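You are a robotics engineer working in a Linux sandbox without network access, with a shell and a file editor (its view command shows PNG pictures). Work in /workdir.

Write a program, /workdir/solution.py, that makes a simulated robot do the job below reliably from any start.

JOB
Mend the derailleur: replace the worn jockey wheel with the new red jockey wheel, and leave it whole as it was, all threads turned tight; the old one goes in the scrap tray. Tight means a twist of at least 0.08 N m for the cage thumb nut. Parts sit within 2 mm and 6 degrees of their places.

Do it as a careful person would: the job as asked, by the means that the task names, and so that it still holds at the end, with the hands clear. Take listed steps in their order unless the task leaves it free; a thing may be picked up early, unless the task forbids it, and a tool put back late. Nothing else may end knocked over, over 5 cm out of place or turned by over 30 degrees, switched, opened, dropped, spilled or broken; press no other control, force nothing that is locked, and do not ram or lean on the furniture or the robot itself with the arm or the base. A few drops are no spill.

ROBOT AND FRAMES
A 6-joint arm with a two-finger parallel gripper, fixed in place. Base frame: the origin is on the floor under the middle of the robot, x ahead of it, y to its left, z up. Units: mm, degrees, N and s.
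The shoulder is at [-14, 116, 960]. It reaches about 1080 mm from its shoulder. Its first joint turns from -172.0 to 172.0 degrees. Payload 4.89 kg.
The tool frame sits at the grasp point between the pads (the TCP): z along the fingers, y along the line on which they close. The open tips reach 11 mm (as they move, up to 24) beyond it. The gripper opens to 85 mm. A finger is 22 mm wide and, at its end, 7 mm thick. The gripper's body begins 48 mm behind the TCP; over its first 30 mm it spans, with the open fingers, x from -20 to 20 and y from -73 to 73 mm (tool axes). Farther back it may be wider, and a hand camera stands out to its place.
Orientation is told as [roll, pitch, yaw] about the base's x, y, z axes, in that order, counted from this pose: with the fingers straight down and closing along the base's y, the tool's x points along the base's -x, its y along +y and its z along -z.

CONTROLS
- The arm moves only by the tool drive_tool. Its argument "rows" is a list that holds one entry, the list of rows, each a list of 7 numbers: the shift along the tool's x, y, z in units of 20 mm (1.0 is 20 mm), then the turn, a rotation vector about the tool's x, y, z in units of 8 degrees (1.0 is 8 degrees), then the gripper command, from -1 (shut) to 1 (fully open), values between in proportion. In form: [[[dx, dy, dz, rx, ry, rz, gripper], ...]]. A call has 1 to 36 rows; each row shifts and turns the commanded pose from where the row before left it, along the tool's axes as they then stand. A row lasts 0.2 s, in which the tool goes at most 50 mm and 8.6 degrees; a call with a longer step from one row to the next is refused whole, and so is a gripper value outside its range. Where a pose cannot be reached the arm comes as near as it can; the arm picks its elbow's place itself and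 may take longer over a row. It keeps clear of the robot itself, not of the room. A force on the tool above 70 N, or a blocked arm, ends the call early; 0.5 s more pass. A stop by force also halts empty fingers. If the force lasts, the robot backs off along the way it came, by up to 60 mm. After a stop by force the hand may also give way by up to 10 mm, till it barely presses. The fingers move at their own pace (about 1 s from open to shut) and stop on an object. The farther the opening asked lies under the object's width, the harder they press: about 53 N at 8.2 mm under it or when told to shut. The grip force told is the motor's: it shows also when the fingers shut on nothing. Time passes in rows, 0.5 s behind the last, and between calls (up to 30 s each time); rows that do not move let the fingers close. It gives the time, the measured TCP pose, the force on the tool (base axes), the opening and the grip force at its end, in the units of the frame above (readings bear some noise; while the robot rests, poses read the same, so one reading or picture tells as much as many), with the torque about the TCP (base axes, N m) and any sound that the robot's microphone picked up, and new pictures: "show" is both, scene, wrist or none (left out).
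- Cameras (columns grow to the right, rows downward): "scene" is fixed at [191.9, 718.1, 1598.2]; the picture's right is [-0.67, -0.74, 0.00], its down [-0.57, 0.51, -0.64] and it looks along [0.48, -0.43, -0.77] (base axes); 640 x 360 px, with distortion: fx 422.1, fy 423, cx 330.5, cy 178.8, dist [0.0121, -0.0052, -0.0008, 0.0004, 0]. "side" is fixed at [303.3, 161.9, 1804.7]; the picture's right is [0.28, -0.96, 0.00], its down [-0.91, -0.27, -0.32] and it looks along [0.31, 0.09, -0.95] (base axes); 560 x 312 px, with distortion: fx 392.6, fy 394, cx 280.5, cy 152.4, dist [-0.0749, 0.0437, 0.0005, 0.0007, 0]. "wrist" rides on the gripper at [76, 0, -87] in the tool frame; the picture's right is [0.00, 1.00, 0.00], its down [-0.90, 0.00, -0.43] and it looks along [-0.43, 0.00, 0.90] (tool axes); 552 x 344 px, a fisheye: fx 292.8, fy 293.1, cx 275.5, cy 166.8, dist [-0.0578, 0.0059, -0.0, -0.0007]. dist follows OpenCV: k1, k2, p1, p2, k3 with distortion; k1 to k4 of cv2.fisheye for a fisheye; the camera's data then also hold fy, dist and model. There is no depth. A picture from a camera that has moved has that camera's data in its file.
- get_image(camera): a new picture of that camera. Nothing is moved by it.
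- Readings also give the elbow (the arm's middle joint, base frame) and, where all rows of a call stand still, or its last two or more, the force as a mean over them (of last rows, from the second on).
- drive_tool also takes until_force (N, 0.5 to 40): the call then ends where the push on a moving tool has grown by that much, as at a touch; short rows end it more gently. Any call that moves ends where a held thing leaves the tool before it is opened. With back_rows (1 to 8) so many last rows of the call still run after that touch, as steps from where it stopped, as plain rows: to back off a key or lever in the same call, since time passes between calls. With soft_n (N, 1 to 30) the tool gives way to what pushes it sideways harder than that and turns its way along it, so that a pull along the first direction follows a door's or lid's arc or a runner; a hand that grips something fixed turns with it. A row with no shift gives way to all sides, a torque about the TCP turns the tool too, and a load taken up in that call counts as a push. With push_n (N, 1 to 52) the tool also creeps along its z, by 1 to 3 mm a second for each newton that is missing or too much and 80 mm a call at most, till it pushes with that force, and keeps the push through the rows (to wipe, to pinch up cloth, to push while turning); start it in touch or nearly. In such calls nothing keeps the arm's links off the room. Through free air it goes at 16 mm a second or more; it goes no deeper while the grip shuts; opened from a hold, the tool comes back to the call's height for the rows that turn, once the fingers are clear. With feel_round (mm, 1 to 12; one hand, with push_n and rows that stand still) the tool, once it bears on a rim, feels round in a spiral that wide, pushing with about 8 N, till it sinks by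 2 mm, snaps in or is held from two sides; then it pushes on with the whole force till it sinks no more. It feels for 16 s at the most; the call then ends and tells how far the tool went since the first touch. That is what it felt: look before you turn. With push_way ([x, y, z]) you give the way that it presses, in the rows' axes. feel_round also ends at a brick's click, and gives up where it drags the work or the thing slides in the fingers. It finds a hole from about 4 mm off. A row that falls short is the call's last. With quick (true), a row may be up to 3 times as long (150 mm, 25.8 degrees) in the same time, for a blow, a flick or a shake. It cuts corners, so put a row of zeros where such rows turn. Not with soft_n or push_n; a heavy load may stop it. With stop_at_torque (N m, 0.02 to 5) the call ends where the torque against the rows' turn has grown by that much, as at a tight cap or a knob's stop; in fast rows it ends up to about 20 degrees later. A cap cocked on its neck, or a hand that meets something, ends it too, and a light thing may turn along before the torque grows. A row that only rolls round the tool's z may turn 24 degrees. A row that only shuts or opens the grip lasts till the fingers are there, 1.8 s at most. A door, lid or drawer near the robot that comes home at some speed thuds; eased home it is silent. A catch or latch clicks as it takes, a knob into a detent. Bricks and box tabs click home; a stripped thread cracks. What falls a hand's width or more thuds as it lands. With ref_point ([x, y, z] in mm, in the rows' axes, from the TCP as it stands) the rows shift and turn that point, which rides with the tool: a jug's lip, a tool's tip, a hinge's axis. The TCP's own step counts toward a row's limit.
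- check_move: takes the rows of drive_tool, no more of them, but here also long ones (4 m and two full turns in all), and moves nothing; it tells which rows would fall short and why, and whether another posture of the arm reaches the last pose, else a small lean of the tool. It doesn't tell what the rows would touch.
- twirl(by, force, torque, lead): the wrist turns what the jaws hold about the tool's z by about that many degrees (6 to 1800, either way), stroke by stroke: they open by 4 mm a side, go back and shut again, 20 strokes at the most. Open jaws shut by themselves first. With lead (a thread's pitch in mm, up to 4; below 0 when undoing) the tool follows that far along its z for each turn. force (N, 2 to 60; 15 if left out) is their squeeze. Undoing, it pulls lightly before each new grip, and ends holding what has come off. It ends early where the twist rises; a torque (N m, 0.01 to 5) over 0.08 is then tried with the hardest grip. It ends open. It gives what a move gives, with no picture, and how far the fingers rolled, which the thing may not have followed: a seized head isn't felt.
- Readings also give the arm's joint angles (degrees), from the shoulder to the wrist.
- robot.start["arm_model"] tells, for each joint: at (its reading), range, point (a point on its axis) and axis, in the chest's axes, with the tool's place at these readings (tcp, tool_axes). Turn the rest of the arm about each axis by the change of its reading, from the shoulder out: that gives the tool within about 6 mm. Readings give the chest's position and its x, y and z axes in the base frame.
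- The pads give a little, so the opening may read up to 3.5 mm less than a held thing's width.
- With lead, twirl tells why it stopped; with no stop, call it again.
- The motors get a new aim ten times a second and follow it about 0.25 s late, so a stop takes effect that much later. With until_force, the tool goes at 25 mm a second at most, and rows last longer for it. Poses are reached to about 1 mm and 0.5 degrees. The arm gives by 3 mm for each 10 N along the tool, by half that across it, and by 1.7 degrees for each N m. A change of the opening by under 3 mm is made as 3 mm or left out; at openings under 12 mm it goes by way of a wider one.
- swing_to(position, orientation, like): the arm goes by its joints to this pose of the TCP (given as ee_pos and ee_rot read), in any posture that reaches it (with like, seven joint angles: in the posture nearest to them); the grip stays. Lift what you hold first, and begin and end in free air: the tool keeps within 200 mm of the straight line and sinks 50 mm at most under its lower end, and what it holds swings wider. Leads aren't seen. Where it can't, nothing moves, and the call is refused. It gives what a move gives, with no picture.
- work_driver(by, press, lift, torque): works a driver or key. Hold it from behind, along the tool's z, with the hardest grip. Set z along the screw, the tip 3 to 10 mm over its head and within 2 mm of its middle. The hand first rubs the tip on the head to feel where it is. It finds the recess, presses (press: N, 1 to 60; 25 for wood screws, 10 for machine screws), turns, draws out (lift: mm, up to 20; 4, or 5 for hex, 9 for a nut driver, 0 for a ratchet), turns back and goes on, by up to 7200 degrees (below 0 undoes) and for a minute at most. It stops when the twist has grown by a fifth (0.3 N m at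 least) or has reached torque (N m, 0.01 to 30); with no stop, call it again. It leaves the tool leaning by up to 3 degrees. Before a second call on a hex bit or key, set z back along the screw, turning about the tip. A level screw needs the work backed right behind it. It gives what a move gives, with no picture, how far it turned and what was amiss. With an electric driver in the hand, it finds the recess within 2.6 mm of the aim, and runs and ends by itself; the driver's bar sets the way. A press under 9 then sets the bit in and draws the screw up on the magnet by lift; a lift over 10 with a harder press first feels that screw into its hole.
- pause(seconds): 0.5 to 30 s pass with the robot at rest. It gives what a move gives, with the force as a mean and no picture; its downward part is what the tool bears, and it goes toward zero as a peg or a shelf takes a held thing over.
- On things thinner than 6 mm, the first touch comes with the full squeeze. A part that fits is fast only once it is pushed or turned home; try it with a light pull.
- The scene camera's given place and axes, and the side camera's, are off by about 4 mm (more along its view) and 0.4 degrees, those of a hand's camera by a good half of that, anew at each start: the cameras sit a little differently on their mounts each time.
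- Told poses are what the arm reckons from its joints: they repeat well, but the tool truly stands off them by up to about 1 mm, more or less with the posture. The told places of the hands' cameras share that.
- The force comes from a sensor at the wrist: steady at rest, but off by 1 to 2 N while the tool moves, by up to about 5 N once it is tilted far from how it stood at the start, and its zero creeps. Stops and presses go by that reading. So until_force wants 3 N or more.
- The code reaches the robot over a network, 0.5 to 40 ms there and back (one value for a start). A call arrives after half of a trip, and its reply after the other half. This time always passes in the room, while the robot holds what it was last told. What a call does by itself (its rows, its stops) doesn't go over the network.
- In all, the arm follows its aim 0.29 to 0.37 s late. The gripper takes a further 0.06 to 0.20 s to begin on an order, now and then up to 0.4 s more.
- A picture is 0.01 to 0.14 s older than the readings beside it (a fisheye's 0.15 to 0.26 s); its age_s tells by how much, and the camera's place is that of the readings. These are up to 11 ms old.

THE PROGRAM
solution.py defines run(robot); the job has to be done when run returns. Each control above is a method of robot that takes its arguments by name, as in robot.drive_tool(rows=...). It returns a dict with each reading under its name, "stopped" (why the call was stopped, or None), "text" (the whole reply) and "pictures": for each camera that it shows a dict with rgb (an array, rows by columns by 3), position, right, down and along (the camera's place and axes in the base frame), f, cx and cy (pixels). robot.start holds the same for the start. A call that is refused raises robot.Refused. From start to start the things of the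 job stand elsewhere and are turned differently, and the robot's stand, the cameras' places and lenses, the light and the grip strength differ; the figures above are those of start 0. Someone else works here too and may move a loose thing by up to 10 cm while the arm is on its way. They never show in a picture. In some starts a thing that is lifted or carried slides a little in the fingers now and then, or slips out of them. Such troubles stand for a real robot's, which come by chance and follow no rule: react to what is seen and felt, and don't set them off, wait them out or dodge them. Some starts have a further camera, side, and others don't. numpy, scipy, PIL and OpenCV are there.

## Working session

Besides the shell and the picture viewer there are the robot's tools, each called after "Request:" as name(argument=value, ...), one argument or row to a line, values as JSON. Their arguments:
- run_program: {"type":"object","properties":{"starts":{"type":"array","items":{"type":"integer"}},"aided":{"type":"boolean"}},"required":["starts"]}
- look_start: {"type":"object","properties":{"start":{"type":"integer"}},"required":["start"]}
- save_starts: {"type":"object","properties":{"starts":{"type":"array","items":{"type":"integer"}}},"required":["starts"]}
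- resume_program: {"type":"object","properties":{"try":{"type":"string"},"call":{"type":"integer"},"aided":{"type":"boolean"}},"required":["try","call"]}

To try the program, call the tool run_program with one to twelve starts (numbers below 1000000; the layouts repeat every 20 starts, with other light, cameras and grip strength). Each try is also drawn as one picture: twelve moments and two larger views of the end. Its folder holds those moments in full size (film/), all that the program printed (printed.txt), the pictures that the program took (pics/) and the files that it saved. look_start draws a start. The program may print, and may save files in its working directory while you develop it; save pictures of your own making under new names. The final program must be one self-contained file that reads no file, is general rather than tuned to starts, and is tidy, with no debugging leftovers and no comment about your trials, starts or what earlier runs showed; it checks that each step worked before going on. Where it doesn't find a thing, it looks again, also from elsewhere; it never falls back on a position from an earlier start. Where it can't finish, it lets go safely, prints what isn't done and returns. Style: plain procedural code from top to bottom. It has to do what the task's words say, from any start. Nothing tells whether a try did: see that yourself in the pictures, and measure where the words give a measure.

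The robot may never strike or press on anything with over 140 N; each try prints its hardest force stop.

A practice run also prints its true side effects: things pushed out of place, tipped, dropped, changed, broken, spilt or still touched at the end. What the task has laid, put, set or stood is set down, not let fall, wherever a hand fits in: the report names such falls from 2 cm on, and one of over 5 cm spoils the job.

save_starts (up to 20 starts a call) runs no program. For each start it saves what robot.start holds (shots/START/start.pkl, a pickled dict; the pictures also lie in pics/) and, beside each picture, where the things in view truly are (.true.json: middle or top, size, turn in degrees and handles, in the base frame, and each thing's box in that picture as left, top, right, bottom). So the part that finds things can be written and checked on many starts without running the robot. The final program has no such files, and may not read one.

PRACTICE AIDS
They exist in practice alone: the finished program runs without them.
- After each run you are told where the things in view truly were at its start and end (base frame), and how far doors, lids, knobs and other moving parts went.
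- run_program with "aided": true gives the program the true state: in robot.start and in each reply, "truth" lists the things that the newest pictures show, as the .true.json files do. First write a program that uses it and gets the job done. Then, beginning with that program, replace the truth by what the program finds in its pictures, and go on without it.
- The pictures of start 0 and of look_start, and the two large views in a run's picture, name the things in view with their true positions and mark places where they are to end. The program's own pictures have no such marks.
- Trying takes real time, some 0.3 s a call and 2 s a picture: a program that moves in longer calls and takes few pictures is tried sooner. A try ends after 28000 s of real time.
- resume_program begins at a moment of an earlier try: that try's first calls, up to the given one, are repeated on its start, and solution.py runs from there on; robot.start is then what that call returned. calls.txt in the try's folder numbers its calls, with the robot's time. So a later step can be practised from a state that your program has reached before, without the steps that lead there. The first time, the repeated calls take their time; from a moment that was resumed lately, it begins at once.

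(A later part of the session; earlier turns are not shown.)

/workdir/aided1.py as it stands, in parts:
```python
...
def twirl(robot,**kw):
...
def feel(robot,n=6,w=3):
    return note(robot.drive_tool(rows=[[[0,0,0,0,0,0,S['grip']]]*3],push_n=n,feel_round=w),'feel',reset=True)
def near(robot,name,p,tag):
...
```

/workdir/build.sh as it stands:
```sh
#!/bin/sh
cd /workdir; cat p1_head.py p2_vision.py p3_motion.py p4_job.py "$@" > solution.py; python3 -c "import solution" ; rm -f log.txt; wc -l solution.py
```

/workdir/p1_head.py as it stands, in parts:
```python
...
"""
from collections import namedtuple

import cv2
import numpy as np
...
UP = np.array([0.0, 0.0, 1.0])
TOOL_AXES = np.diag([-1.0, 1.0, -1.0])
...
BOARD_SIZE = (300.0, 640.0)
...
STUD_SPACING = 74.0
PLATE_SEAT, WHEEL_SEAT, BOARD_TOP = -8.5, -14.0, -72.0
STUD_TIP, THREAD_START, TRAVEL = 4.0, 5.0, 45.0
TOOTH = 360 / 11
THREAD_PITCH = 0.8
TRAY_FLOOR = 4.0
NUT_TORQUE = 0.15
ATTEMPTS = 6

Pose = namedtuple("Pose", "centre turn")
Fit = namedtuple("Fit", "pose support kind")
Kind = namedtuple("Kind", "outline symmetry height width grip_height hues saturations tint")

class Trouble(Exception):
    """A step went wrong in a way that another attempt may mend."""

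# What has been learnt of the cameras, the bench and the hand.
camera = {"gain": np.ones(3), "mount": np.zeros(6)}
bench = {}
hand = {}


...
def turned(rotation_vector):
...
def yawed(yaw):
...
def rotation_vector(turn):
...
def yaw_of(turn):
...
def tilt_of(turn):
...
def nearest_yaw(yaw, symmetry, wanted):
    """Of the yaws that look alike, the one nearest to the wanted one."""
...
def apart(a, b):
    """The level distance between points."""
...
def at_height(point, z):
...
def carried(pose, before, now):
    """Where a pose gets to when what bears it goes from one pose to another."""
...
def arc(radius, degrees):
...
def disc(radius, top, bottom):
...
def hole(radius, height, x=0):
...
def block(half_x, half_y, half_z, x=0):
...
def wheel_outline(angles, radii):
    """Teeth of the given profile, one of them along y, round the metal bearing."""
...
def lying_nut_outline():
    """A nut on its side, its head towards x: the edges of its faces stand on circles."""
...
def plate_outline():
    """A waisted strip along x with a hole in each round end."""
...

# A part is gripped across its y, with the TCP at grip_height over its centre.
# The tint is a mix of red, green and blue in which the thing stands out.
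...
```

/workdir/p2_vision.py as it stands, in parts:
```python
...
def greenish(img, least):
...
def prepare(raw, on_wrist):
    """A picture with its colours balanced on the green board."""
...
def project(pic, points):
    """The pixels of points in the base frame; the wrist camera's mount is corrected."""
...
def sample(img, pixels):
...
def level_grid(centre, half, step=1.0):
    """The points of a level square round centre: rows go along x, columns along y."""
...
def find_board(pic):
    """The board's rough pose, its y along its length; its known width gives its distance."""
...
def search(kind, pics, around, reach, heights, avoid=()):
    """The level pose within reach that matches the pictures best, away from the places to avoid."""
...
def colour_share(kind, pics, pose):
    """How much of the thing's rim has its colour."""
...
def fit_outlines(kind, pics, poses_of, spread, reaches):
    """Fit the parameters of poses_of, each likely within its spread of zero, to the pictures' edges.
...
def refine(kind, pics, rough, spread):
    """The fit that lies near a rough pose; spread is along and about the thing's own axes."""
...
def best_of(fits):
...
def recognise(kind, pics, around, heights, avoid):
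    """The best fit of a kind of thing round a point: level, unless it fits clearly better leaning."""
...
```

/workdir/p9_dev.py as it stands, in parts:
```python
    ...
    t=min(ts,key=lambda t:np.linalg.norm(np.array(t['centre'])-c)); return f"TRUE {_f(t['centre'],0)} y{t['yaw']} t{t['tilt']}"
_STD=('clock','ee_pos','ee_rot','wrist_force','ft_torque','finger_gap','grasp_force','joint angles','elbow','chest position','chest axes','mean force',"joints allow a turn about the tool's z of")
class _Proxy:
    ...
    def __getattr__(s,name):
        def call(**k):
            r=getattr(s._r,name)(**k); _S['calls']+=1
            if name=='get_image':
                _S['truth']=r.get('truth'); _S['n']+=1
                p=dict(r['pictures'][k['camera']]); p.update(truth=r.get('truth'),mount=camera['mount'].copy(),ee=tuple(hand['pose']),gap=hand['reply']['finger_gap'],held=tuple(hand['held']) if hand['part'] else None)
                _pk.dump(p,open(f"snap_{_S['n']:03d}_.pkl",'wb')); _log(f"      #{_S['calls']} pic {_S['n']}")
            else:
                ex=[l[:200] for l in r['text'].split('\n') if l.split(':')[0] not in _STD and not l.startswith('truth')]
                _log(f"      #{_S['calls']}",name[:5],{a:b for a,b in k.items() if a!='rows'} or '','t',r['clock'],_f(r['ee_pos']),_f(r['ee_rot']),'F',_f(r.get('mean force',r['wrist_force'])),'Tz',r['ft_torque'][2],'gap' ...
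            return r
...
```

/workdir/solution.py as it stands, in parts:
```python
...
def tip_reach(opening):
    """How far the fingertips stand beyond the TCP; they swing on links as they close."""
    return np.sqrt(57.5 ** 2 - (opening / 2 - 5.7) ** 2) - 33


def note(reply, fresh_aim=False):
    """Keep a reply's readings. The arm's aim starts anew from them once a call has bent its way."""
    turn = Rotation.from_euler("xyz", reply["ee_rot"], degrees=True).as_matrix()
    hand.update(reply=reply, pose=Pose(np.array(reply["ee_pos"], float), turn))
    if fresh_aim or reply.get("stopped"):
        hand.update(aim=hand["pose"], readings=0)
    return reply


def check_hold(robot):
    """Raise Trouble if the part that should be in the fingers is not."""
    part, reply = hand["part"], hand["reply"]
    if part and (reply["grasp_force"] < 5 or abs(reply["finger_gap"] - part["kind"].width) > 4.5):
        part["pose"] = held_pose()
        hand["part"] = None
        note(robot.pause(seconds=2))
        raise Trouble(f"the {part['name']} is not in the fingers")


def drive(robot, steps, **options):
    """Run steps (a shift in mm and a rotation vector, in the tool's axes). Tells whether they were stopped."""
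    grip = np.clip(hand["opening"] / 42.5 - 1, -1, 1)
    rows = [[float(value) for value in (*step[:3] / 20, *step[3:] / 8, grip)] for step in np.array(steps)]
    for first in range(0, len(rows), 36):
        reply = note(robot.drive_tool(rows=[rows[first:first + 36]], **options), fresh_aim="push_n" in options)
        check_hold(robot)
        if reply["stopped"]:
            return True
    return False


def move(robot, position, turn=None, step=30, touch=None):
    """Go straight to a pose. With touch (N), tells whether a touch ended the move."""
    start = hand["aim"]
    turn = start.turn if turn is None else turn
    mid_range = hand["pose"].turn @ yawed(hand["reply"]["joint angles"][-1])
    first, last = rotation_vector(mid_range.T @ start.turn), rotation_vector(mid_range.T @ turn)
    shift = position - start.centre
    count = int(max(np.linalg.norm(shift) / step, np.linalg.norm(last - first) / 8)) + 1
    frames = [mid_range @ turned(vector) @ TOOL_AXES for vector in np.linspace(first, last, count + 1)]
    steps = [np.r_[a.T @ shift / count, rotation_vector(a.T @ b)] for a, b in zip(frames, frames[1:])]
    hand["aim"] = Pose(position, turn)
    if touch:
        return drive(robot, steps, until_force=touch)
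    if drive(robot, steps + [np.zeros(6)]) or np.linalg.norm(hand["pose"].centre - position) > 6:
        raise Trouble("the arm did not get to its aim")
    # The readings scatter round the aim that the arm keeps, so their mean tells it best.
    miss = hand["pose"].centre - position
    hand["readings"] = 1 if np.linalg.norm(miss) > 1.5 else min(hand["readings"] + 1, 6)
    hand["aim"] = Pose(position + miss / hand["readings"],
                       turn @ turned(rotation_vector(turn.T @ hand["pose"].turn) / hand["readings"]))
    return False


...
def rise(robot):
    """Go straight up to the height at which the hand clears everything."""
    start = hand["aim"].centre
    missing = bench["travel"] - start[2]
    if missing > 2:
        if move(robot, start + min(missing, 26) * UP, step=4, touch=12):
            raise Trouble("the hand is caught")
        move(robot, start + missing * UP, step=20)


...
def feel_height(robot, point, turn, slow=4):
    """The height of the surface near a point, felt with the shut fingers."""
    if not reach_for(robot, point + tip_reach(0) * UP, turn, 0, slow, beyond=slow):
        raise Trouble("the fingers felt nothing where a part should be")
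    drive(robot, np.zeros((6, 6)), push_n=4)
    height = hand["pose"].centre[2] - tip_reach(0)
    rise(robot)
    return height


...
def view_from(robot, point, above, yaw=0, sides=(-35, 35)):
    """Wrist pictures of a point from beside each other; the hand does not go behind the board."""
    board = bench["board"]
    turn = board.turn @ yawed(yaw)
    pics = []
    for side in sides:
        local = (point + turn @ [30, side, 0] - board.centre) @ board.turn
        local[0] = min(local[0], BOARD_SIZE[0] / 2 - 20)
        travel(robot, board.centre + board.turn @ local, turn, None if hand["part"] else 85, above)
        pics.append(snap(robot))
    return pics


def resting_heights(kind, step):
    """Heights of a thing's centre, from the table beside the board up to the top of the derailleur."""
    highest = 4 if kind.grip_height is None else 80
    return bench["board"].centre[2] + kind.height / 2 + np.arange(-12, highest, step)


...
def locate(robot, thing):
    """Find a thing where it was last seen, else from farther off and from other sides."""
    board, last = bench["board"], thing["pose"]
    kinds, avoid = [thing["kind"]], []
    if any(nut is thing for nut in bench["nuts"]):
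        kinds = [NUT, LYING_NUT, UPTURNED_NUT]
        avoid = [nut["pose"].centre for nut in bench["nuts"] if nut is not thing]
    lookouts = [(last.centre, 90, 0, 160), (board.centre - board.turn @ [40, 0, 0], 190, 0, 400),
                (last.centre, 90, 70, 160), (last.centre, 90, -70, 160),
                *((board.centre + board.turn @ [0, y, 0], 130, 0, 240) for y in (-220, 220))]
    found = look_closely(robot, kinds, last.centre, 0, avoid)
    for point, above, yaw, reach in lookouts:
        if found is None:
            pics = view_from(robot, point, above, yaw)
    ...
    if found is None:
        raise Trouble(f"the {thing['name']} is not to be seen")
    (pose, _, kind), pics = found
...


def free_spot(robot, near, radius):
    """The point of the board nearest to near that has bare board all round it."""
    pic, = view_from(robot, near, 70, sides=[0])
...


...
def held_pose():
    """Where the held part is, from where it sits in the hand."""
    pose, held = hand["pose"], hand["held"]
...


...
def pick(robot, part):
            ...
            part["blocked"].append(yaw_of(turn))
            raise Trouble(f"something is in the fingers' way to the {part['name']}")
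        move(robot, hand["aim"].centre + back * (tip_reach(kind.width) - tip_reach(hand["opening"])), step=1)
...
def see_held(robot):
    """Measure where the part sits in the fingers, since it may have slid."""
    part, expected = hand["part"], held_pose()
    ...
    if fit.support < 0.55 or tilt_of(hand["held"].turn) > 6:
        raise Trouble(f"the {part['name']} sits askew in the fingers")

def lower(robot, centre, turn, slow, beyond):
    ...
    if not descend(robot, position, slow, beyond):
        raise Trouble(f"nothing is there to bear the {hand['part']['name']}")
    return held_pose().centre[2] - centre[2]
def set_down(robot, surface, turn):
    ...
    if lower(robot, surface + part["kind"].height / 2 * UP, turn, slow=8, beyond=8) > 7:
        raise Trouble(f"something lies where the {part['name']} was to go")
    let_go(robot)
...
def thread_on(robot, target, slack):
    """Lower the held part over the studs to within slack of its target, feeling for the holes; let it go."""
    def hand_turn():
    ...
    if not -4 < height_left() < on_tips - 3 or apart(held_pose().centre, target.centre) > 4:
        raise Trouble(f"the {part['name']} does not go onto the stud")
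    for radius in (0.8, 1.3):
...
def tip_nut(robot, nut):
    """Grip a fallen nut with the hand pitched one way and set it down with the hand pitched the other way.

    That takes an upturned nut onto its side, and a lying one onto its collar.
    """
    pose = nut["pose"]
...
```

View /workdir/v/a.png

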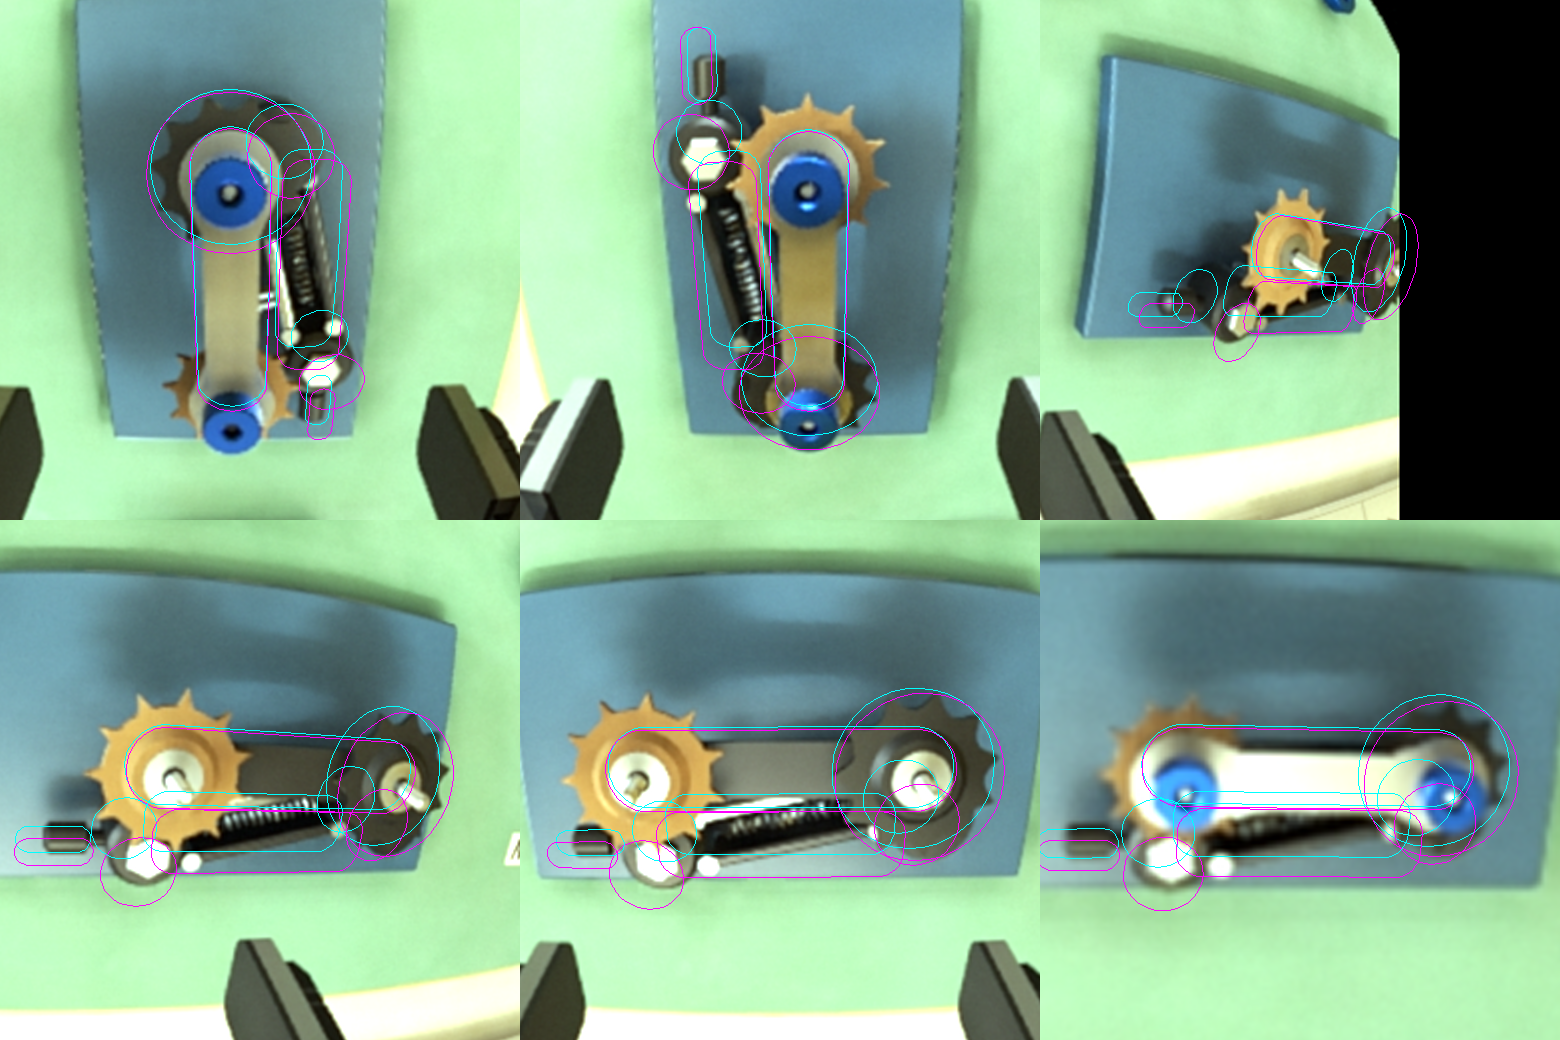

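```bash
cd /workdir && python3 - <<'E'
def sub(f,a,b):
    s=open(f).read(); assert s.count(a)==1,(f,a,s.count(a)); open(f,'w').write(s.replace(a,b))
s=open('p1_head.py').read()
s=s[:s.index('# A part is gripped across its y')]+'''# Bodies are made of boxes with rounded upright edges: x, y, z, half sizes along them, and the rounding.
# The derailleur's y leads from the worn wheel's stud to the other one.
DERAILLEUR_BODY = [(0, 37, -14, 0, 0, 4, 23.5), (0, 37, -8, 0, 0, 12, 3), (0, -37, -8, 0, 0, 12, 3),
                   (0, 0, -19.5, 0, 37, 1.5, 11), (34, -41, -44, 0, 0, 15, 12), (17, 45, -34, 0, 0, 12, 14),
                   (26, 0, -37, 5, 30, 8, 8), (35, -62, -45, 0, 7, 5, 5)]
# The board, the table under it, and the room behind it, which the hand keeps out of.
BENCH_BODY = [(0, 0, -6, 150, 320, 6, 0), (0, 0, -62, 900, 900, 50, 0), (480, 0, 200, 300, 900, 300, 0)]
TRAY_BODY = [(0, 0, -12, 45, 55, 2, 0), (43.5, 0, 0, 1.5, 55, 14, 0), (-43.5, 0, 0, 1.5, 55, 14, 0),
             (0, 53.5, 0, 45, 1.5, 14, 0), (0, -53.5, 0, 45, 1.5, 14, 0)]

# A part is gripped with the TCP at grip_height over its centre, at yaws that lie grip_step apart.
# The tint is a mix of red, green and blue in which the thing stands out.
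NUT = Kind(np.vstack([disc(9, 7, 7), disc(9.1, 6.6, -1.7), hole(3.2, 7)]), [(0, 0, 0, 0, 0, 7, 9.5)],
           symmetry=0, height=14, grip_height=20.5, grip_step=15,
           hues=(195, 235), saturations=(0.5, 1), tint=lambda r, g, b: b - 0.7 * r - 0.3 * g)
UPTURNED_NUT = NUT._replace(outline=np.vstack([disc(9, 2, 2), disc(9.1, 1.7, -6.6), hole(3.2, 7)]), grip_height=19)
LYING_NUT = NUT._replace(outline=lying_nut_outline(), symmetry=360, height=19, grip_step=90,
                         tint=lambda r, g, b: 200 * (b - r) / (b + r + 15))
PLATE = Kind(plate_outline(), [(0, 0, 0, 37, 0, 1.5, 9), (37, 0, 0, 0, 0, 1.5, 14), (-37, 0, 0, 0, 0, 1.5, 14)],
             symmetry=180, height=3, grip_height=21.5, grip_step=180,
             hues=(-60, 85), saturations=(0, 1), tint=None)
WORN_WHEEL = Kind(wheel_outline([-16.4, -6, 0, 5], [18.6, 19.1, 23, 19.1]), [(0, 0, 0, 0, 0, 4, 23.5)],
                  symmetry=TOOTH, height=8, grip_height=17.7, grip_step=TOOTH / 2,
                  hues=(22, 42), saturations=(0.35, 0.72), tint=None)
NEW_WHEEL = WORN_WHEEL._replace(outline=wheel_outline([-16.4, -8, 0, 8], [18.8, 19.8, 23.3, 19.8]),
                                hues=(-15, 18), saturations=(0.3, 1), tint=lambda r, g, b: r - g)
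TRAY = Kind(block(45, 55, 14), TRAY_BODY,
            symmetry=180, height=28, grip_height=None, grip_step=None,
            hues=(34, 58), saturations=(0.55, 1), tint=lambda r, g, b: 0.7 * r + 0.3 * g - b)
JIG_BASE = Kind(block(54.5, 94.8, 6.5), [(0, 0, 0, 55, 95, 6.5, 0)],
                symmetry=180, height=13, grip_height=None, grip_step=None,
                hues=(175, 230), saturations=(0.1, 0.75), tint=lambda r, g, b: 200 * (b - 0.8 * g) / (b + g + 15))
RESTS = Kind(np.vstack([block(4, 22, 5.75, x) for x in (-15.5, 15.5)]),
             [(x, 0, 0, 4, 22, 5.75, 0) for x in (-15.5, 15.5)],
             symmetry=180, height=11.5, grip_height=None, grip_step=None,
             hues=(28, 60), saturations=(0.25, 0.7), tint=lambda r, g, b: r - 0.7 * g)
'''
s=s.replace('"outline symmetry height width grip_height hues saturations tint")','"outline body symmetry height grip_height grip_step hues saturations tint")\nGrasp = namedtuple("Grasp", "pose width cost")')
s=s.replace('ATTEMPTS = 6','NUT_WIDTH = 19.0\nHALF_FINGER = 11.0\nATTEMPTS = 10')
open('p1_head.py','w').write(s)
E
cat > p3_motion.py <<'E'


# ---------------------------------------------------------------- room for the hand

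def tip_reach(opening):
    """How far the fingertips stand beyond the TCP; they swing on links as they close."""
    return np.sqrt(57.5 ** 2 - (opening / 2 - 5.7) ** 2) - 33


def hand_points(opening):
    """Points that fill the fingers, their links, the gripper's body, the wrist and the camera."""
    tip, inner = -tip_reach(opening), opening / 2
    blocks = [((-HALF_FINGER, HALF_FINGER, 5), (inner, inner + 7, 2), (tip, tip + 36, 7)),
              ((-19, 19, 5), (inner, inner + 12, 2), (tip + 40, 48, 5)),
              ((-13, 13, 3), (inner + 20, inner + 31, 2), (tip + 44, 78, 7)),
              ((-20, 20, 3), (0, 36, 3), (48, 78, 3)),
              ((-42, 42, 5), (0, 42, 3), (80, 260, 7)),
              ((-100, -55, 3), (0, 25, 2), (68, 110, 3))]
    half = np.vstack([np.stack(np.meshgrid(*(np.linspace(*axis) for axis in axes)), -1).reshape(-1, 3)
                      for axes in blocks])
    return np.vstack([half, half * (1, -1, 1)])


def gaps(points, part):
    """How far points lie beside, over and under each box (a row) of all the bodies but the part's."""
    along = (bench["studs"][1] - bench["studs"][0]) / STUD_SPACING
    bodies = [(bench["board"], BENCH_BODY),
              (Pose(bench["jig"].centre, np.c_[np.cross(along, UP), along, UP]), DERAILLEUR_BODY)]
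    bodies += [(thing["pose"], thing["kind"].body) for thing in things.values() if thing is not part]
    rows = []
    for pose, body in bodies:
        for box in np.array(body, float):
            local = (points - pose.centre) @ pose.turn - box[:3]
            beside = np.linalg.norm(np.maximum(np.abs(local[:, :2]) - box[3:5], 0), axis=1) - box[6]
            rows.append((beside, local[:, 2] - box[5], -local[:, 2] - box[5]))
    return np.swapaxes(rows, 0, 1)


def height_over_ground(point, part):
    beside, over, _ = gaps(point[None], part)
    return over[(beside <= 0) & (over > 0)].min(initial=np.inf)


def lack_of_room(grasp, part):
    """By how much the open hand comes too near to other things; it may just touch them from above."""
    beside, over, under = gaps(grasp.pose.centre + hand_points(grasp.width + 12) @ grasp.pose.turn.T, part)
    return np.maximum(3 - np.maximum(np.maximum(beside, under), over + 4.5), 0).max(axis=1).sum()


def roomiest(grasps, part):
    """The cheapest grasp, counting the lack of room, the wrist's turn and the ways that proved blocked."""
    def own_cost(grasp):
        turn = grasp.pose.turn
        blocked = sum(abs(turn[:, 1] @ other[:, 1]) > 0.9 and turn[:, 2] @ other[:, 2] > 0.98
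                      for other in part["blocked"])
        return grasp.cost + 0.03 * abs(yaw_of(bench["board"].turn.T @ turn) - 2) + 25 * blocked

    best, best_cost = None, np.inf
    for grasp in sorted(grasps, key=own_cost):
        if own_cost(grasp) < best_cost:
            cost = own_cost(grasp) + 8 * lack_of_room(grasp, part)
            if cost < best_cost:
                best, best_cost = grasp, cost
    return best


def pitched_at(point, turn, pitch, opening):
    """The pose of a hand that is pitched from a turn and has the lowest edge of its fingertips at a point."""
    turn = turn @ turned([0, pitch, 0])
    return Pose(point + turn @ [-np.sign(pitch) * HALF_FINGER, 0, tip_reach(opening)], turn)


def grasps_of(part):
    """The ways to grip a part: square to its sides or teeth, off its centre and with the hand pitched if need be."""
    kind, pose = part["kind"], part["pose"]
    offsets = (0, -5, 5, -8, 8) + ((-STUD_SPACING / 2, STUD_SPACING / 2) if kind is PLATE else ())
    pitches = (0, -15, 15) + ((-30, 30, 45, 60) if kind.height > 10 else ())
    grasps = []
    for yaw, offset, pitch in product(np.arange(0, 359, kind.grip_step), offsets, pitches):
        x, y = (kind.outline[:, :2] @ yawed(yaw)[:2, :2]).T
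        width = np.ptp(y[np.abs(x - offset) <= HALF_FINGER])
        turn = pose.turn @ yawed(yaw)
        tips = pose.centre + turn @ [offset + np.sign(pitch) * 4, 0, kind.grip_height - tip_reach(width)]
        grasps.append(Grasp(pitched_at(tips, turn, pitch, width), width,
                            0.6 * min(abs(offset), 12) + (8 + 0.15 * abs(pitch) if pitch else 0) - 0.1 * width))
    return grasps


# ---------------------------------------------------------------- moving the hand

def note(reply, fresh_aim=False):
    """Keep a reply's readings. The arm's aim starts anew from them once a call has bent its way."""
    turn = Rotation.from_euler("xyz", reply["ee_rot"], degrees=True).as_matrix()
    hand.update(reply=reply, pose=Pose(np.array(reply["ee_pos"], float), turn))
    if fresh_aim or reply.get("stopped"):
        hand.update(aim=hand["pose"], readings=0)
    return reply


def check_hold(robot):
    """Raise Trouble if the part that should be in the fingers is not."""
    part, reply = hand["part"], hand["reply"]
    if part and (reply["grasp_force"] < 5 or abs(reply["finger_gap"] - hand["width"]) > 4.5):
        part["pose"] = held_pose()
        hand["part"] = None
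        set_opening(robot, max(hand["width"], reply["finger_gap"]) + 10)
        note(robot.pause(seconds=2))
        raise Trouble(f"the {part['name']} is not in the fingers")


def drive(robot, steps, **options):
    """Run steps (a shift in mm and a rotation vector, in the tool's axes). Tells whether they were stopped."""
    grip = np.clip(hand["opening"] / 42.5 - 1, -1, 1)
    rows = [[float(value) for value in (*step[:3] / 20, *step[3:] / 8, grip)] for step in np.array(steps)]
    for first in range(0, len(rows), 36):
        reply = note(robot.drive_tool(rows=[rows[first:first + 36]], **options), fresh_aim="push_n" in options)
        check_hold(robot)
        if reply["stopped"]:
            return True
    return False


def move(robot, position, turn=None, step=30, touch=None):
    """Go straight to a pose. With touch (N), tells whether a touch ended the move."""
    start = hand["aim"]
    turn = start.turn if turn is None else turn
    mid_range = hand["pose"].turn @ yawed(hand["reply"]["joint angles"][-1])
    first, last = rotation_vector(mid_range.T @ start.turn), rotation_vector(mid_range.T @ turn)
    shift = position - start.centre
    count = int(max(np.linalg.norm(shift) / step, np.linalg.norm(last - first) / 8)) + 1
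    frames = [mid_range @ turned(vector) @ TOOL_AXES for vector in np.linspace(first, last, count + 1)]
    steps = [np.r_[a.T @ shift / count, rotation_vector(a.T @ b)] for a, b in zip(frames, frames[1:])]
    hand["aim"] = Pose(position, turn)
    if touch:
        return drive(robot, steps, until_force=touch)
    stopped = drive(robot, steps + [np.zeros(6)])
    miss, twist = hand["pose"].centre - position, rotation_vector(turn.T @ hand["pose"].turn)
    if stopped or np.linalg.norm(miss) > 6 or np.linalg.norm(twist) > 4:
        hand["aim"] = hand["pose"]
        raise Trouble("the arm did not get to its aim")
    # The readings scatter round the aim that the arm keeps, so their mean tells it best.
    hand["readings"] = 1 if np.linalg.norm(miss) > 1.5 else min(hand["readings"] + 1, 6)
    hand["aim"] = Pose(position + miss / hand["readings"], turn @ turned(twist / hand["readings"]))
    return False


def set_opening(robot, opening):
    hand["opening"] = opening
    drive(robot, [np.zeros(6)])


def drawn_back(pose):
    """The point on the fingers' line from which the hand clears everything."""
    back = pose.turn[:, 2]
    return pose.centre + back * (bench["travel"] + 0.6 * tilt_of(pose.turn) - pose.centre[2]) / back[2]


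def rise(robot):
    """Draw the hand back along its fingers, gently at first, till it clears everything."""
    start, end = hand["aim"].centre, drawn_back(hand["aim"])
    if end[2] - start[2] > 2:
        if move(robot, start + (end - start) * min(26 / np.linalg.norm(end - start), 1), step=4, touch=12):
            raise Trouble("the hand is caught")
        move(robot, end, step=20)


def travel(robot, position, turn, opening=None):
    rise(robot)
    if opening is not None:
        hand["opening"] = opening
    move(robot, position, turn)


def reach_for(robot, pose, slow, beyond=0, opening=None):
    """Come down along the fingers to a pose or beyond it, the last stretch slowly. Tells of a touch."""
    back = pose.turn[:, 2]
    travel(robot, drawn_back(pose), pose.turn, opening)
    if opening is not None:
        set_opening(robot, opening)
    if (hand["aim"].centre - pose.centre) @ back > slow + 1 and move(robot, pose.centre + slow * back, step=5, touch=5):
        return True
    return move(robot, pose.centre - beyond * back, step=1, touch=3)


def feel_height(robot, point, turn, slow=4):
    """The height of the surface near a point, felt with the shut fingers."""
    if not reach_for(robot, pitched_at(point, turn, 0, 0), slow, beyond=slow, opening=0):
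        raise Trouble("the fingers felt nothing where a part should be")
    drive(robot, np.zeros((6, 6)), push_n=4)
    height = hand["pose"].centre[2] - tip_reach(0)
    rise(robot)
    return height


# ---------------------------------------------------------------- finding things

def snap(robot, name="wrist"):
    return prepare(robot.get_image(camera=name)["pictures"][name], name == "wrist")


def view_from(robot, point, above, yaw=0, ahead=30, sides=(-45, 45)):
    """Wrist pictures of a point from beside each other; the hand does not go behind the board."""
    board = bench["board"]
    turn = board.turn @ yawed(yaw)
    pics = []
    for side in sides:
        local = (point + turn @ [ahead, side, 0] - board.centre) @ board.turn
        local[0] = min(local[0], BOARD_SIZE[0] / 2 - 20)
        position = at_height(board.centre + board.turn @ local, bench["travel"] + above)
        travel(robot, position, turn, None if hand["part"] else 85)
        pics.append(snap(robot))
    return pics


def resting_heights(kind, step):
    """Heights of a thing's centre, from the table beside the board up to the top of the derailleur."""
    highest = 4 if kind.grip_height is None else 80
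    return bench["board"].centre[2] + kind.height / 2 + np.arange(-12, highest, step)


def nuts():
    return things["first nut"], things["second nut"]


def other_nuts(thing):
    """The places of a nut's look-alikes."""
    return [nut["pose"].centre for nut in nuts() if nut is not thing and thing["name"] == nut["name"]]


def recognise_nut(nut, pics, around):
    """A nut's fit in its likeliest posture: it has to match the pictures and rest on what lies under it."""
    def merit(fit):
        hovering = height_over_ground(fit.pose.centre, nut) - fit.kind.height / 2
        return fit.support - 0.03 * min(abs(hovering), 5)

    fits = []
    for kind in (NUT, UPTURNED_NUT, LYING_NUT):
        if kind is not LYING_NUT or max(map(merit, fits)) < 0.75:
            fits.append(recognise(kind, pics, around, resting_heights(kind, 6), other_nuts(nut)))
    return max(fits, key=merit)


def look_closely(robot, thing, guess, yaw=0, ahead=30):
    """The fit of a thing near a guess, or None."""
    for _ in range(3):
        pics = view_from(robot, guess, 0, yaw, ahead)
        if other_nuts(thing):
            fit = recognise_nut(thing, pics, guess)
        else:
            fit = recognise(thing["kind"], pics, guess, resting_heights(thing["kind"], 6), [])
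        if fit.support < 0.45 or colour_share(fit.kind, pics, fit.pose) < 0.4:
            return None
        if apart(fit.pose.centre, guess) < 25:
            return fit if fit.support > 0.6 else None
        guess = fit.pose.centre
    return None


def locate(robot, thing):
    """Find a thing where it was last seen, else from farther off and from other sides."""
    board, last = bench["board"], thing["pose"]
    kind = NUT if other_nuts(thing) else thing["kind"]
    middle, left, right = (board.centre + board.turn @ [-40, y, 0] for y in (0, 220, -220))
    lookouts = [(last.centre, 90, 0, 30, 160), (bench["jig"].centre, 0, 0, -60, 120), (middle, 190, 0, 30, 400),
                (last.centre, 90, 70, 0, 160), (last.centre, 90, -70, 0, 160),
                (left, 130, 0, 30, 240), (right, 130, 0, 30, 240)]
    fit = look_closely(robot, thing, last.centre)
    for point, above, yaw, ahead, reach in lookouts:
        if fit is None:
            pics = view_from(robot, point, above, yaw, ahead)
            guess = search(kind, pics, point, reach, resting_heights(kind, 12), other_nuts(thing))
            fit = look_closely(robot, thing, guess.centre, yaw, ahead)
    if fit is None:
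        raise Trouble(f"the {thing['name']} is not to be seen")
    pose = fit.pose
    if fit.kind.symmetry:
        yaw = yaw_of(pose.turn)
        pose = Pose(pose.centre, pose.turn @ yawed(nearest_yaw(yaw, fit.kind.symmetry, yaw_of(last.turn)) - yaw))
    if apart(pose.centre, last.centre) > 10:
        thing["blocked"] = []
    thing.update(kind=fit.kind, pose=pose)
    return pose


def free_spot(robot, near, radius):
    """The point of the board nearest to near that has bare board all round it."""
    pic, = view_from(robot, near, 70, sides=[0])
    grid = level_grid(at_height(near, bench["board"].centre[2]), 250, 2)
    bare = sample(greenish(pic["img"], 1.2), project(pic, grid)) > 0.5
    room = 2 * cv2.distanceTransform(bare.astype(np.uint8), cv2.DIST_L2, 5)
    cost = apart(grid, near) + 50 * np.maximum(radius - room, 0)
    return grid[np.unravel_index(np.argmin(cost), cost.shape)]


# ---------------------------------------------------------------- holding parts

def held_pose():
    """Where the held part is, from where it sits in the hand."""
    pose, held = hand["pose"], hand["held"]
    return Pose(pose.centre + pose.turn @ held.centre, pose.turn @ held.turn)


def keep_in_hand(part, pose):
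    own = hand["pose"]
    hand.update(part=part, held=Pose((pose.centre - own.centre) @ own.turn, own.turn.T @ pose.turn))


def hand_for(centre, yaw):
    """The hand's pose that puts the held part at a centre, level and at a yaw."""
    turn = yawed(yaw) @ hand["held"].turn.T
    return Pose(centre - turn @ hand["held"].centre, turn)


def grip(robot, part, width):
    """Shut the fingers on a part; they centre it between them."""
    set_opening(robot, width - 7)
    keep_in_hand(part, part["pose"])
    hand["held"].centre[1] = 0
    hand["width"] = width
    check_hold(robot)
    part["blocked"] = []


def let_go(robot):
    hand["part"]["pose"] = held_pose()
    hand["part"] = None
    set_opening(robot, hand["width"] + 10)


def take(robot, part, grasp):
    """Reach for a part, grip it and lift it clear."""
    part["blocked"].append(grasp.pose.turn)
    if reach_for(robot, grasp.pose, slow=part["kind"].height / 2 + 8, opening=grasp.width + 12):
        if hand["pose"].centre[2] - grasp.pose.centre[2] > 2.5:
            raise Trouble(f"something is in the fingers' way to the {part['name']}")
        growth = tip_reach(grasp.width) - tip_reach(hand["opening"])
        move(robot, hand["aim"].centre + growth * grasp.pose.turn[:, 2], step=1)
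    grip(robot, part, grasp.width)
    rise(robot)


def drag_clear(robot, part):
    """Press the shut fingers on a flat part and drag it the way that has the most room."""
    def room(way):
        beside, over, _ = gaps(pose.centre + np.outer([15, 30, 45, 60], way), part)
        return np.where(over < -2, np.minimum(beside, 90), 90).min(axis=0).sum()

    pose = part["pose"]
    top = pose.centre + part["kind"].height / 2 * UP
    press = roomiest([Grasp(pitched_at(top, yawed(yaw), pitch, 0), -12, 0.1 * abs(pitch))
                      for yaw in range(0, 360, 15) for pitch in (-30, -15, 0, 15, 30, 45, 60)], part)
    way = max((bench["board"].turn @ yawed(yaw)[:, 0] for yaw in range(0, 360, 45)), key=room)
    part["blocked"].append(press.pose.turn)
    if not reach_for(robot, press.pose, slow=8, beyond=6, opening=0) or hand["pose"].centre[2] > press.pose.centre[2] + 5:
        raise Trouble(f"the fingers do not get onto the {part['name']}")
    axes = hand["pose"].turn @ TOOL_AXES
    drive(robot, [np.r_[1.5 * way @ axes, 0, 0, 0]] * 36, push_n=3, push_way=list(map(float, -UP @ axes)))
    rise(robot)


def pick(robot, part):
    """Find a part and lift it; a flat one that leaves the hand no room is first dragged clear."""
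    for _ in range(4):
        low = locate(robot, part).centre[2] < bench["board"].centre[2] + 30
        grasp = roomiest(grasps_of(part), part)
        if lack_of_room(grasp, part) < 3 or not low or other_nuts(part):
            break
        drag_clear(robot, part)
    take(robot, part, grasp)


def see_held(robot):
    """Measure where the part sits in the fingers, since it may have slid."""
    part, expected = hand["part"], held_pose()
    kind, pics, axes = part["kind"], [snap(robot)], hand["pose"].turn
    fit = refine(kind, pics, expected, [3, 3, 0.3, 0.1, 0.1, 5])
    shifted = np.linalg.norm(fit.pose.centre - expected.centre) > 1.5
    if shifted or fit.support < 0.75:
        starts = [Pose(expected.centre + axes @ [x, 0, -z], turned(pitch * axes[:, 1]) @ expected.turn)
                  for x, z in ((0, 0), (0, 3), (0, 6), (-4, 0), (4, 0)) for pitch in (0, -12, 12)]
        slid = best_of(refine(kind, pics, start, [3, 3, 3, 3, 8, 8]) for start in starts)
        if slid.support > fit.support + (0 if shifted else 0.08):
            fit = slid
    if fit.support > 0.55:
        keep_in_hand(part, fit.pose)
    if fit.support <= 0.55 or tilt_of(hand["held"].turn) > 6:
        raise Trouble(f"the {part['name']} sits askew in the fingers")


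def lower(robot, pose, slow, beyond):
    """Bring the held part down till it touches. Gives the height that it stops short of the hand's pose."""
    if not reach_for(robot, pose, slow, beyond):
        raise Trouble(f"nothing is there to bear the {hand['part']['name']}")
    return hand["pose"].centre[2] - pose.centre[2]


def set_down(robot, surface, yaw):
    """Set the held part down on a point of a surface: at a yaw, or its opposite, unless the part is round."""
    part = hand["part"]
    centre = surface + part["kind"].height / 2 * UP
    step = 180 if part["kind"].symmetry >= 180 else 5
    place = roomiest([Grasp(hand_for(centre, yaw + more), hand["width"], 0) for more in range(0, 360, step)], part)
    if lower(robot, place.pose, slow=10, beyond=10) > 9:
        raise Trouble(f"something lies where the {part['name']} was to go")
    let_go(robot)
    rise(robot)


def thread_on(robot, target, slack):
    """Lower the held part over the studs to within slack of its target, feeling for the holes; let it go."""
    def hand_pose():
        yaw = yaw_of(target.turn)
        if part["kind"] is not PLATE:
            yaw = nearest_yaw(yaw, part["kind"].symmetry or 1, yaw_of(bench["jig"].turn @ hand["held"].turn))
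        return hand_for(target.centre, yaw)

    def height_left():
        return held_pose().centre[2] - target.centre[2]

    part = hand["part"]
    on_tips = bench["jig"].centre[2] + STUD_TIP + part["kind"].height / 2 - target.centre[2]
    travel(robot, drawn_back(hand_pose()), hand_pose().turn)
    see_held(robot)
    lower(robot, hand_pose(), slow=on_tips + 4, beyond=5)
    for feeling in ({}, {"feel_round": 3}):
        if on_tips - 3 < height_left() < on_tips + 4:
            drive(robot, np.zeros((8, 6)), push_n=5, **feeling)
    if not -4 < height_left() < on_tips - 3 or apart(held_pose().centre, target.centre) > 4:
        raise Trouble(f"the {part['name']} does not go onto the stud")
    for radius in (0.8, 1.3):
        if height_left() > slack:
            circle = np.vstack([(0, 0), arc(radius, np.arange(0, 361, 30)), (0, 0)])
            drive(robot, np.c_[np.diff(circle, axis=0), np.zeros((len(circle) - 1, 4))], push_n=4)
    let_go(robot)


def tip_nut(robot, nut):
    """Grip a fallen nut with the hand pitched one way and set it down with the hand pitched the other way.

    That takes an upturned nut onto its side, and a lying one onto its collar.
    """
    pose = nut["pose"]
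    if nut["kind"] is LYING_NUT:
        headings, pitches, point = [pose.turn], (48, -35), pose.centre + 2.5 * pose.turn[:, 0]
    else:
        headings, pitches, point = [bench["board"].turn @ yawed(yaw) for yaw in (90, -90)], (-25, 50), pose.centre
    arm = tip_reach(NUT_WIDTH) - 2
    turns = [heading @ turned([0, pitches[0], 0]) for heading in headings]
    grasp = roomiest([Grasp(Pose(point + arm * turn[:, 2], turn), NUT_WIDTH, 0) for turn in turns], nut)
    take(robot, nut, grasp)
    after = grasp.pose.turn @ turned([0, pitches[1] - pitches[0], 0])
    lower(robot, Pose(point + arm * after[:, 2], after), slow=14, beyond=10)
    let_go(robot)
    nut["pose"] = pose
    rise(robot)
E
cat > p4_job.py <<'E'


# ---------------------------------------------------------------- the steps of the job

def new_thing(name, kind, pose):
    return {"name": name, "kind": kind, "pose": pose, "blocked": [], "put away": False}


def find_bench(robot):
    """Find the board from afar, then look down on it."""
    board = None
    for name in list(robot.start["pictures"]):
        board = board or find_board(snap(robot, name))
    for yaw in (0, 45, -45):
        if board is None:
            move(robot, at_height(hand["aim"].centre, robot.start["ee_pos"][2] + 120), yawed(yaw))
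            board = find_board(snap(robot))
    if board is None:
        raise Trouble("the board is not to be seen")
    hand["opening"] = 85
    height = max(board.centre[2] + 310, hand["aim"].centre[2])
    move(robot, at_height(board.centre - board.turn @ [25, 0, 0], height), board.turn)
    board = find_board(snap(robot)) or board
    bench.update(board=board, travel=board.centre[2] - BOARD_TOP + TRAVEL + 15)


def find_nut_pair(pics):
    """The rough pose of the middle between the two nuts, its y along their line."""
    board, found = bench["board"], []
    for _ in range(2):
        rough = search(NUT, pics, board.centre, 140, board.centre[2] - BOARD_TOP + np.arange(-24, 25, 6), found)
        found.append(refine(NUT, pics, rough, [4, 4, 8, 0.01, 0.01, 0.01]).pose.centre)
    line = found[1] - found[0]
    if abs(np.linalg.norm(line) - STUD_SPACING) > 8:
        raise Trouble("the two thumb nuts are not to be seen")
    yaw = nearest_yaw(np.degrees(np.arctan2(-line[0], line[1])), 180, yaw_of(board.turn))
    return Pose(np.mean(found, axis=0), yawed(yaw))


def studs_of(jig):
    return jig.centre + np.outer([-1, 1], jig.turn[:, 1]) * STUD_SPACING / 2


def plate_seat(jig):
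    return Pose(jig.centre + PLATE_SEAT * UP, jig.turn @ yawed(90))


def fit_studs(pics, rough):
    """Fit the pair of nuts and the wrist camera's mount together; the nuts' height is taken as given."""
    def jig_of(v):
        return Pose(rough.centre + [v[0], v[1], 0], rough.turn @ yawed(v[2]))

    def poses_of(v):
        camera["mount"] = v[3:]
        return [Pose(stud, rough.turn) for stud in studs_of(jig_of(v))]

    fitted, support = fit_outlines(NUT, pics, poses_of, [10, 10, 5, 3, 3, 4, 0.3, 0.3, 0.3], (16, 12, 8, 5, 3, 2, 2))
    camera["mount"] = fitted[3:] if support > 0.6 else np.zeros(6)
    if support <= 0.6:
        raise Trouble("the thumb nuts do not show clearly")
    return jig_of(fitted)


def measure_derailleur(robot):
    """Find the studs by their nuts, learn the camera's mount on them, and feel the heights to restore."""
    def worn_share(stud):
        return max(colour_share(WORN_WHEEL, pics, Pose(stud + WHEEL_SEAT * UP, yawed(yaw))) for yaw in range(0, 33, 4))

    find_bench(robot)
    board = bench["board"]
    overview = view_from(robot, board.centre, 150, ahead=-10, sides=(-60, 60))
    jig, pics = find_nut_pair(overview), list(overview)
    for yaw, ahead in ((-90, 0), (0, 20), (90, 0)):
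        travel(robot, at_height(jig.centre + jig.turn @ [ahead, 0, 0], bench["travel"]), jig.turn @ yawed(yaw))
        pics.append(snap(robot))
    jig = fit_studs(pics, jig)
    top = feel_height(robot, studs_of(jig)[1] + NUT.height / 2 * UP, jig.turn, slow=12)
    jig = fit_studs(pics, Pose(at_height(jig.centre, top - NUT.height / 2), jig.turn))
    studs = np.array(sorted(studs_of(jig), key=worn_share, reverse=True))
    board = Pose(at_height(board.centre, jig.centre[2] + BOARD_TOP), board.turn)
    bench.update(jig=jig, studs=studs, board=board, travel=jig.centre[2] + TRAVEL)
    things.update({"first nut": new_thing("thumb nut", NUT, Pose(studs[0], jig.turn)),
                   "second nut": new_thing("thumb nut", NUT, Pose(studs[1], jig.turn)),
                   "plate": new_thing("cage plate", PLATE, plate_seat(jig)),
                   "worn": new_thing("worn wheel", WORN_WHEEL, Pose(studs[0] + WHEEL_SEAT * UP, jig.turn)),
                   "base": new_thing("jig", JIG_BASE, jig)})
    for key, name, kind in (("new", "new wheel", NEW_WHEEL), ("tray", "scrap tray", TRAY), ("rests", "rest", RESTS)):
        things[key] = new_thing(name, kind, search(kind, overview, board.centre, 340, resting_heights(kind, 6)[2:5]))
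    if apart(locate(robot, things["base"]).centre, jig.centre) > 2:
        raise Trouble("the jig has been shifted")


def follow_jig(robot):
    """See whether the jig has been shifted; its studs and the parts on them go along with it."""
    base, before = things["base"], things["base"]["pose"]
    now = locate(robot, base)
    now = Pose(at_height(now.centre, before.centre[2]), now.turn)
    studs = np.array([carried(Pose(stud, before.turn), before, now).centre for stud in bench["studs"]])
    base["pose"] = before
    if apart(studs, bench["studs"]).max() > 0.6:
        for thing in things.values():
            if apart(thing["pose"].centre, before.centre) < STUD_SPACING:
                thing["pose"] = carried(thing["pose"], before, now)
        bench.update(jig=carried(bench["jig"], before, now), studs=studs)


def parking_spot(robot, near, radius):
    """A bare spot of the board on the robot's side of the jig."""
    return free_spot(robot, near - bench["jig"].turn @ [115, 0, 0], radius)


def park(robot, spot):
    """Set the held part down on the board; a long one lies along the board."""
    set_down(robot, spot, yaw_of(bench["board"].turn) + 90)


def free_hand(robot):
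    """Set a held part down on the bare board, and draw the hand back."""
    if hand["part"]:
        size = np.ptp(hand["part"]["kind"].outline[:, 0])
        park(robot, parking_spot(robot, bench["jig"].centre, min(size / 2 + 28, 50)))
    if "travel" in bench:
        rise(robot)


def fetch(robot, part):
    """Lift a part in a plain grip. One that could only be gripped aslant or by its end is set down and taken anew."""
    for _ in range(3):
        pick(robot, part)
        if tilt_of(hand["held"].turn) < 5 and abs(hand["held"].centre[0]) < 10:
            return
        free_hand(robot)
    raise Trouble(f"there is no plain grip on the {part['name']}")


def twirl_nut(robot, stud, lift, **options):
    """Centre the open fingers on a nut that is lift above its seat, and twirl it. Gives the reply's text."""
    for _ in range(3):
        move(robot, stud + (lift + NUT.grip_height) * UP, bench["jig"].turn, step=2)
        if apart(hand["pose"].centre, stud) < 1:
            break
    reply = note(robot.twirl(**options), fresh_aim=True)
    hand["opening"] = NUT_WIDTH + 10
    if reply["finger_gap"] < NUT_WIDTH - 4:
        raise Trouble("the thumb nut is not on its stud")
    return reply["text"]


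def undo_nut(robot, nut, stud):
    """Twirl a nut off its stud and lift it."""
    lift = np.clip(nut["pose"].centre[2] - stud[2], 0, THREAD_START)
    pose = Pose(stud + (lift + NUT.grip_height) * UP, bench["jig"].turn)
    if reach_for(robot, pose, slow=12, opening=NUT_WIDTH + 10):
        raise Trouble("something is in the fingers' way to the thumb nut")
    for force in (30, 30, 30, 40, 60, 60, 60):
        if "come off" in twirl_nut(robot, stud, lift, by=-1800, force=force, lead=-THREAD_PITCH):
            nut["pose"] = Pose(hand["pose"].centre - NUT.grip_height * UP, hand["pose"].turn)
            grip(robot, nut, NUT_WIDTH)
            rise(robot)
            return
        lift = min(lift + 2.2 * THREAD_PITCH, THREAD_START)
    raise Trouble("a thumb nut does not come off")


def stud_under(pose):
    """The stud that a nut at this pose sits on, or None."""
    return next((stud for stud in bench["studs"] if np.linalg.norm(pose.centre - stud - 3 * UP) < 5), None)


def park_nut(robot, index):
    """Take a nut off its stud, or from wherever it has got to, and set it down on the board."""
    nut = nuts()[index]
    follow_jig(robot)
    spot = parking_spot(robot, bench["studs"][index], 38)
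    stud = stud_under(locate(robot, nut))
    if stud is None:
        pick(robot, nut)
    else:
        undo_nut(robot, nut, stud)
    park(robot, spot)


def take_off_plate(robot):
    rests = locate(robot, things["rests"])
    fetch(robot, things["plate"])
    set_down(robot, rests.centre + RESTS.height / 2 * UP, yaw_of(rests.turn))


def scrap_worn_wheel(robot):
    """Lay the worn wheel in the scrap tray, unless it lies there as it was laid."""
    def in_tray():
        pose = locate(robot, tray)
        return np.all(np.abs((locate(robot, worn).centre - pose.centre) @ pose.turn) < [28, 38, 10])

    worn, tray = things["worn"], things["tray"]
    if in_tray() and (worn["put away"] or len(worn["blocked"]) > 2):
        return
    bench.setdefault("wheel turn", bench["jig"].turn.T @ worn["pose"].turn)
    fetch(robot, worn)
    set_down(robot, at_height(locate(robot, tray).centre, bench["board"].centre[2] + TRAY_FLOOR), 0)
    worn["put away"] = in_tray()
    if not worn["put away"]:
        raise Trouble("the worn wheel is not in the tray")


def fit_new_wheel(robot):
    follow_jig(robot)
    wheel = things["new"]
    seat = Pose(bench["studs"][0] + WHEEL_SEAT * UP, bench["jig"].turn @ bench["wheel turn"])
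    fetch(robot, wheel)
    thread_on(robot, seat, slack=1.5)
    if np.linalg.norm(locate(robot, wheel).centre - seat.centre) > 2.5:
        raise Trouble("the new wheel is not on its seat")


def fit_plate(robot):
    follow_jig(robot)
    seat = plate_seat(bench["jig"])
    fetch(robot, things["plate"])
    thread_on(robot, seat, slack=0.5)
    top = seat.centre + PLATE.height / 2 * UP
    for end in (-18, 18):
        if abs(feel_height(robot, top + seat.turn @ [end, 0, 0], seat.turn) - top[2]) > 1.0:
            raise Trouble("the cage plate is not on its seat")


def stand_nut_up(robot, index):
    """See that a nut stands on its collar, and not on a stud."""
    nut = nuts()[index]
    if stud_under(locate(robot, nut)) is None and nut["kind"] is NUT:
        return
    park_nut(robot, index)
    for _ in range(4):
        locate(robot, nut)
        if nut["kind"] is NUT:
            return
        tip_nut(robot, nut)
    raise Trouble("a thumb nut does not stand up")


def fit_nut(robot, index):
    follow_jig(robot)
    nut, jig, stud = nuts()[index], bench["jig"], bench["studs"][index]
    stand_nut_up(robot, index)
    fetch(robot, nut)
    if nut["kind"] is not NUT:
        raise Trouble("a thumb nut has fallen over")
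    thread_on(robot, Pose(stud + THREAD_START * UP, jig.turn), slack=3)
    lift = THREAD_START
    for _ in range(6):
        text = twirl_nut(robot, stud, lift, by=1800, force=20, lead=THREAD_PITCH, torque=NUT_TORQUE)
        if "rose to the torque" in text:
            break
        lift = max(lift - 2.2 * THREAD_PITCH, 0)
    else:
        raise Trouble("a thumb nut does not come tight")
    top = stud + NUT.height / 2 * UP
    if abs(feel_height(robot, top, jig.turn) - top[2]) > 1.0:
        raise Trouble("a thumb nut is tight short of its seat")
    nut["pose"] = Pose(stud, jig.turn)


def clear_away(robot):
    move(robot, at_height(hand["aim"].centre, max(hand["aim"].centre[2], bench.get("travel", 0) + 100)))


def attempt(robot, step, *arguments):
    """Do a step, and start it afresh after trouble. Tells whether it worked."""
    for _ in range(ATTEMPTS):
        try:
            free_hand(robot)
            step(robot, *arguments)
            return True
        except (Trouble, robot.Refused) as trouble:
            print(f"Trouble: {trouble}.")
    return False


def run(robot):
    hand.update(part=None, opening=85)
    note(robot.start, fresh_aim=True)
    steps = [("find the derailleur", measure_derailleur),
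             ("take off the first thumb nut", park_nut, 0),
             ("take off the second thumb nut", park_nut, 1),
             ("take off the cage plate", take_off_plate),
             ("put the worn wheel in the scrap tray", scrap_worn_wheel),
             ("fit the new wheel", fit_new_wheel),
             ("fit the cage plate", fit_plate),
             ("screw the first thumb nut tight", fit_nut, 0),
             ("screw the second thumb nut tight", fit_nut, 1),
             ("see that the worn wheel lies in the tray", scrap_worn_wheel)]
    while steps and attempt(robot, *steps[0][1:]):
        steps.pop(0)
    attempt(robot, clear_away)
    print("Not done: " + "; ".join(step[0] for step in steps) + "." if steps else "The derailleur is mended.")
E
python3 - <<'E'
def sub(f,a,b):
    s=open(f).read(); assert s.count(a)==1,(f,a,s.count(a)); open(f,'w').write(s.replace(a,b))
sub('/workdir/p1_head.py','from collections import namedtuple\n','from collections import namedtuple\nfrom itertools import product\n')
sub('/workdir/p1_head.py','of the cameras, the bench and the hand.','of the cameras, the bench, the things on it and the hand.')
sub('/workdir/p1_head.py','bench = {}\n','bench = {}\nthings = {}\n')
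E
./build.sh p9_dev.py
```

```text
1192 solution.py
```

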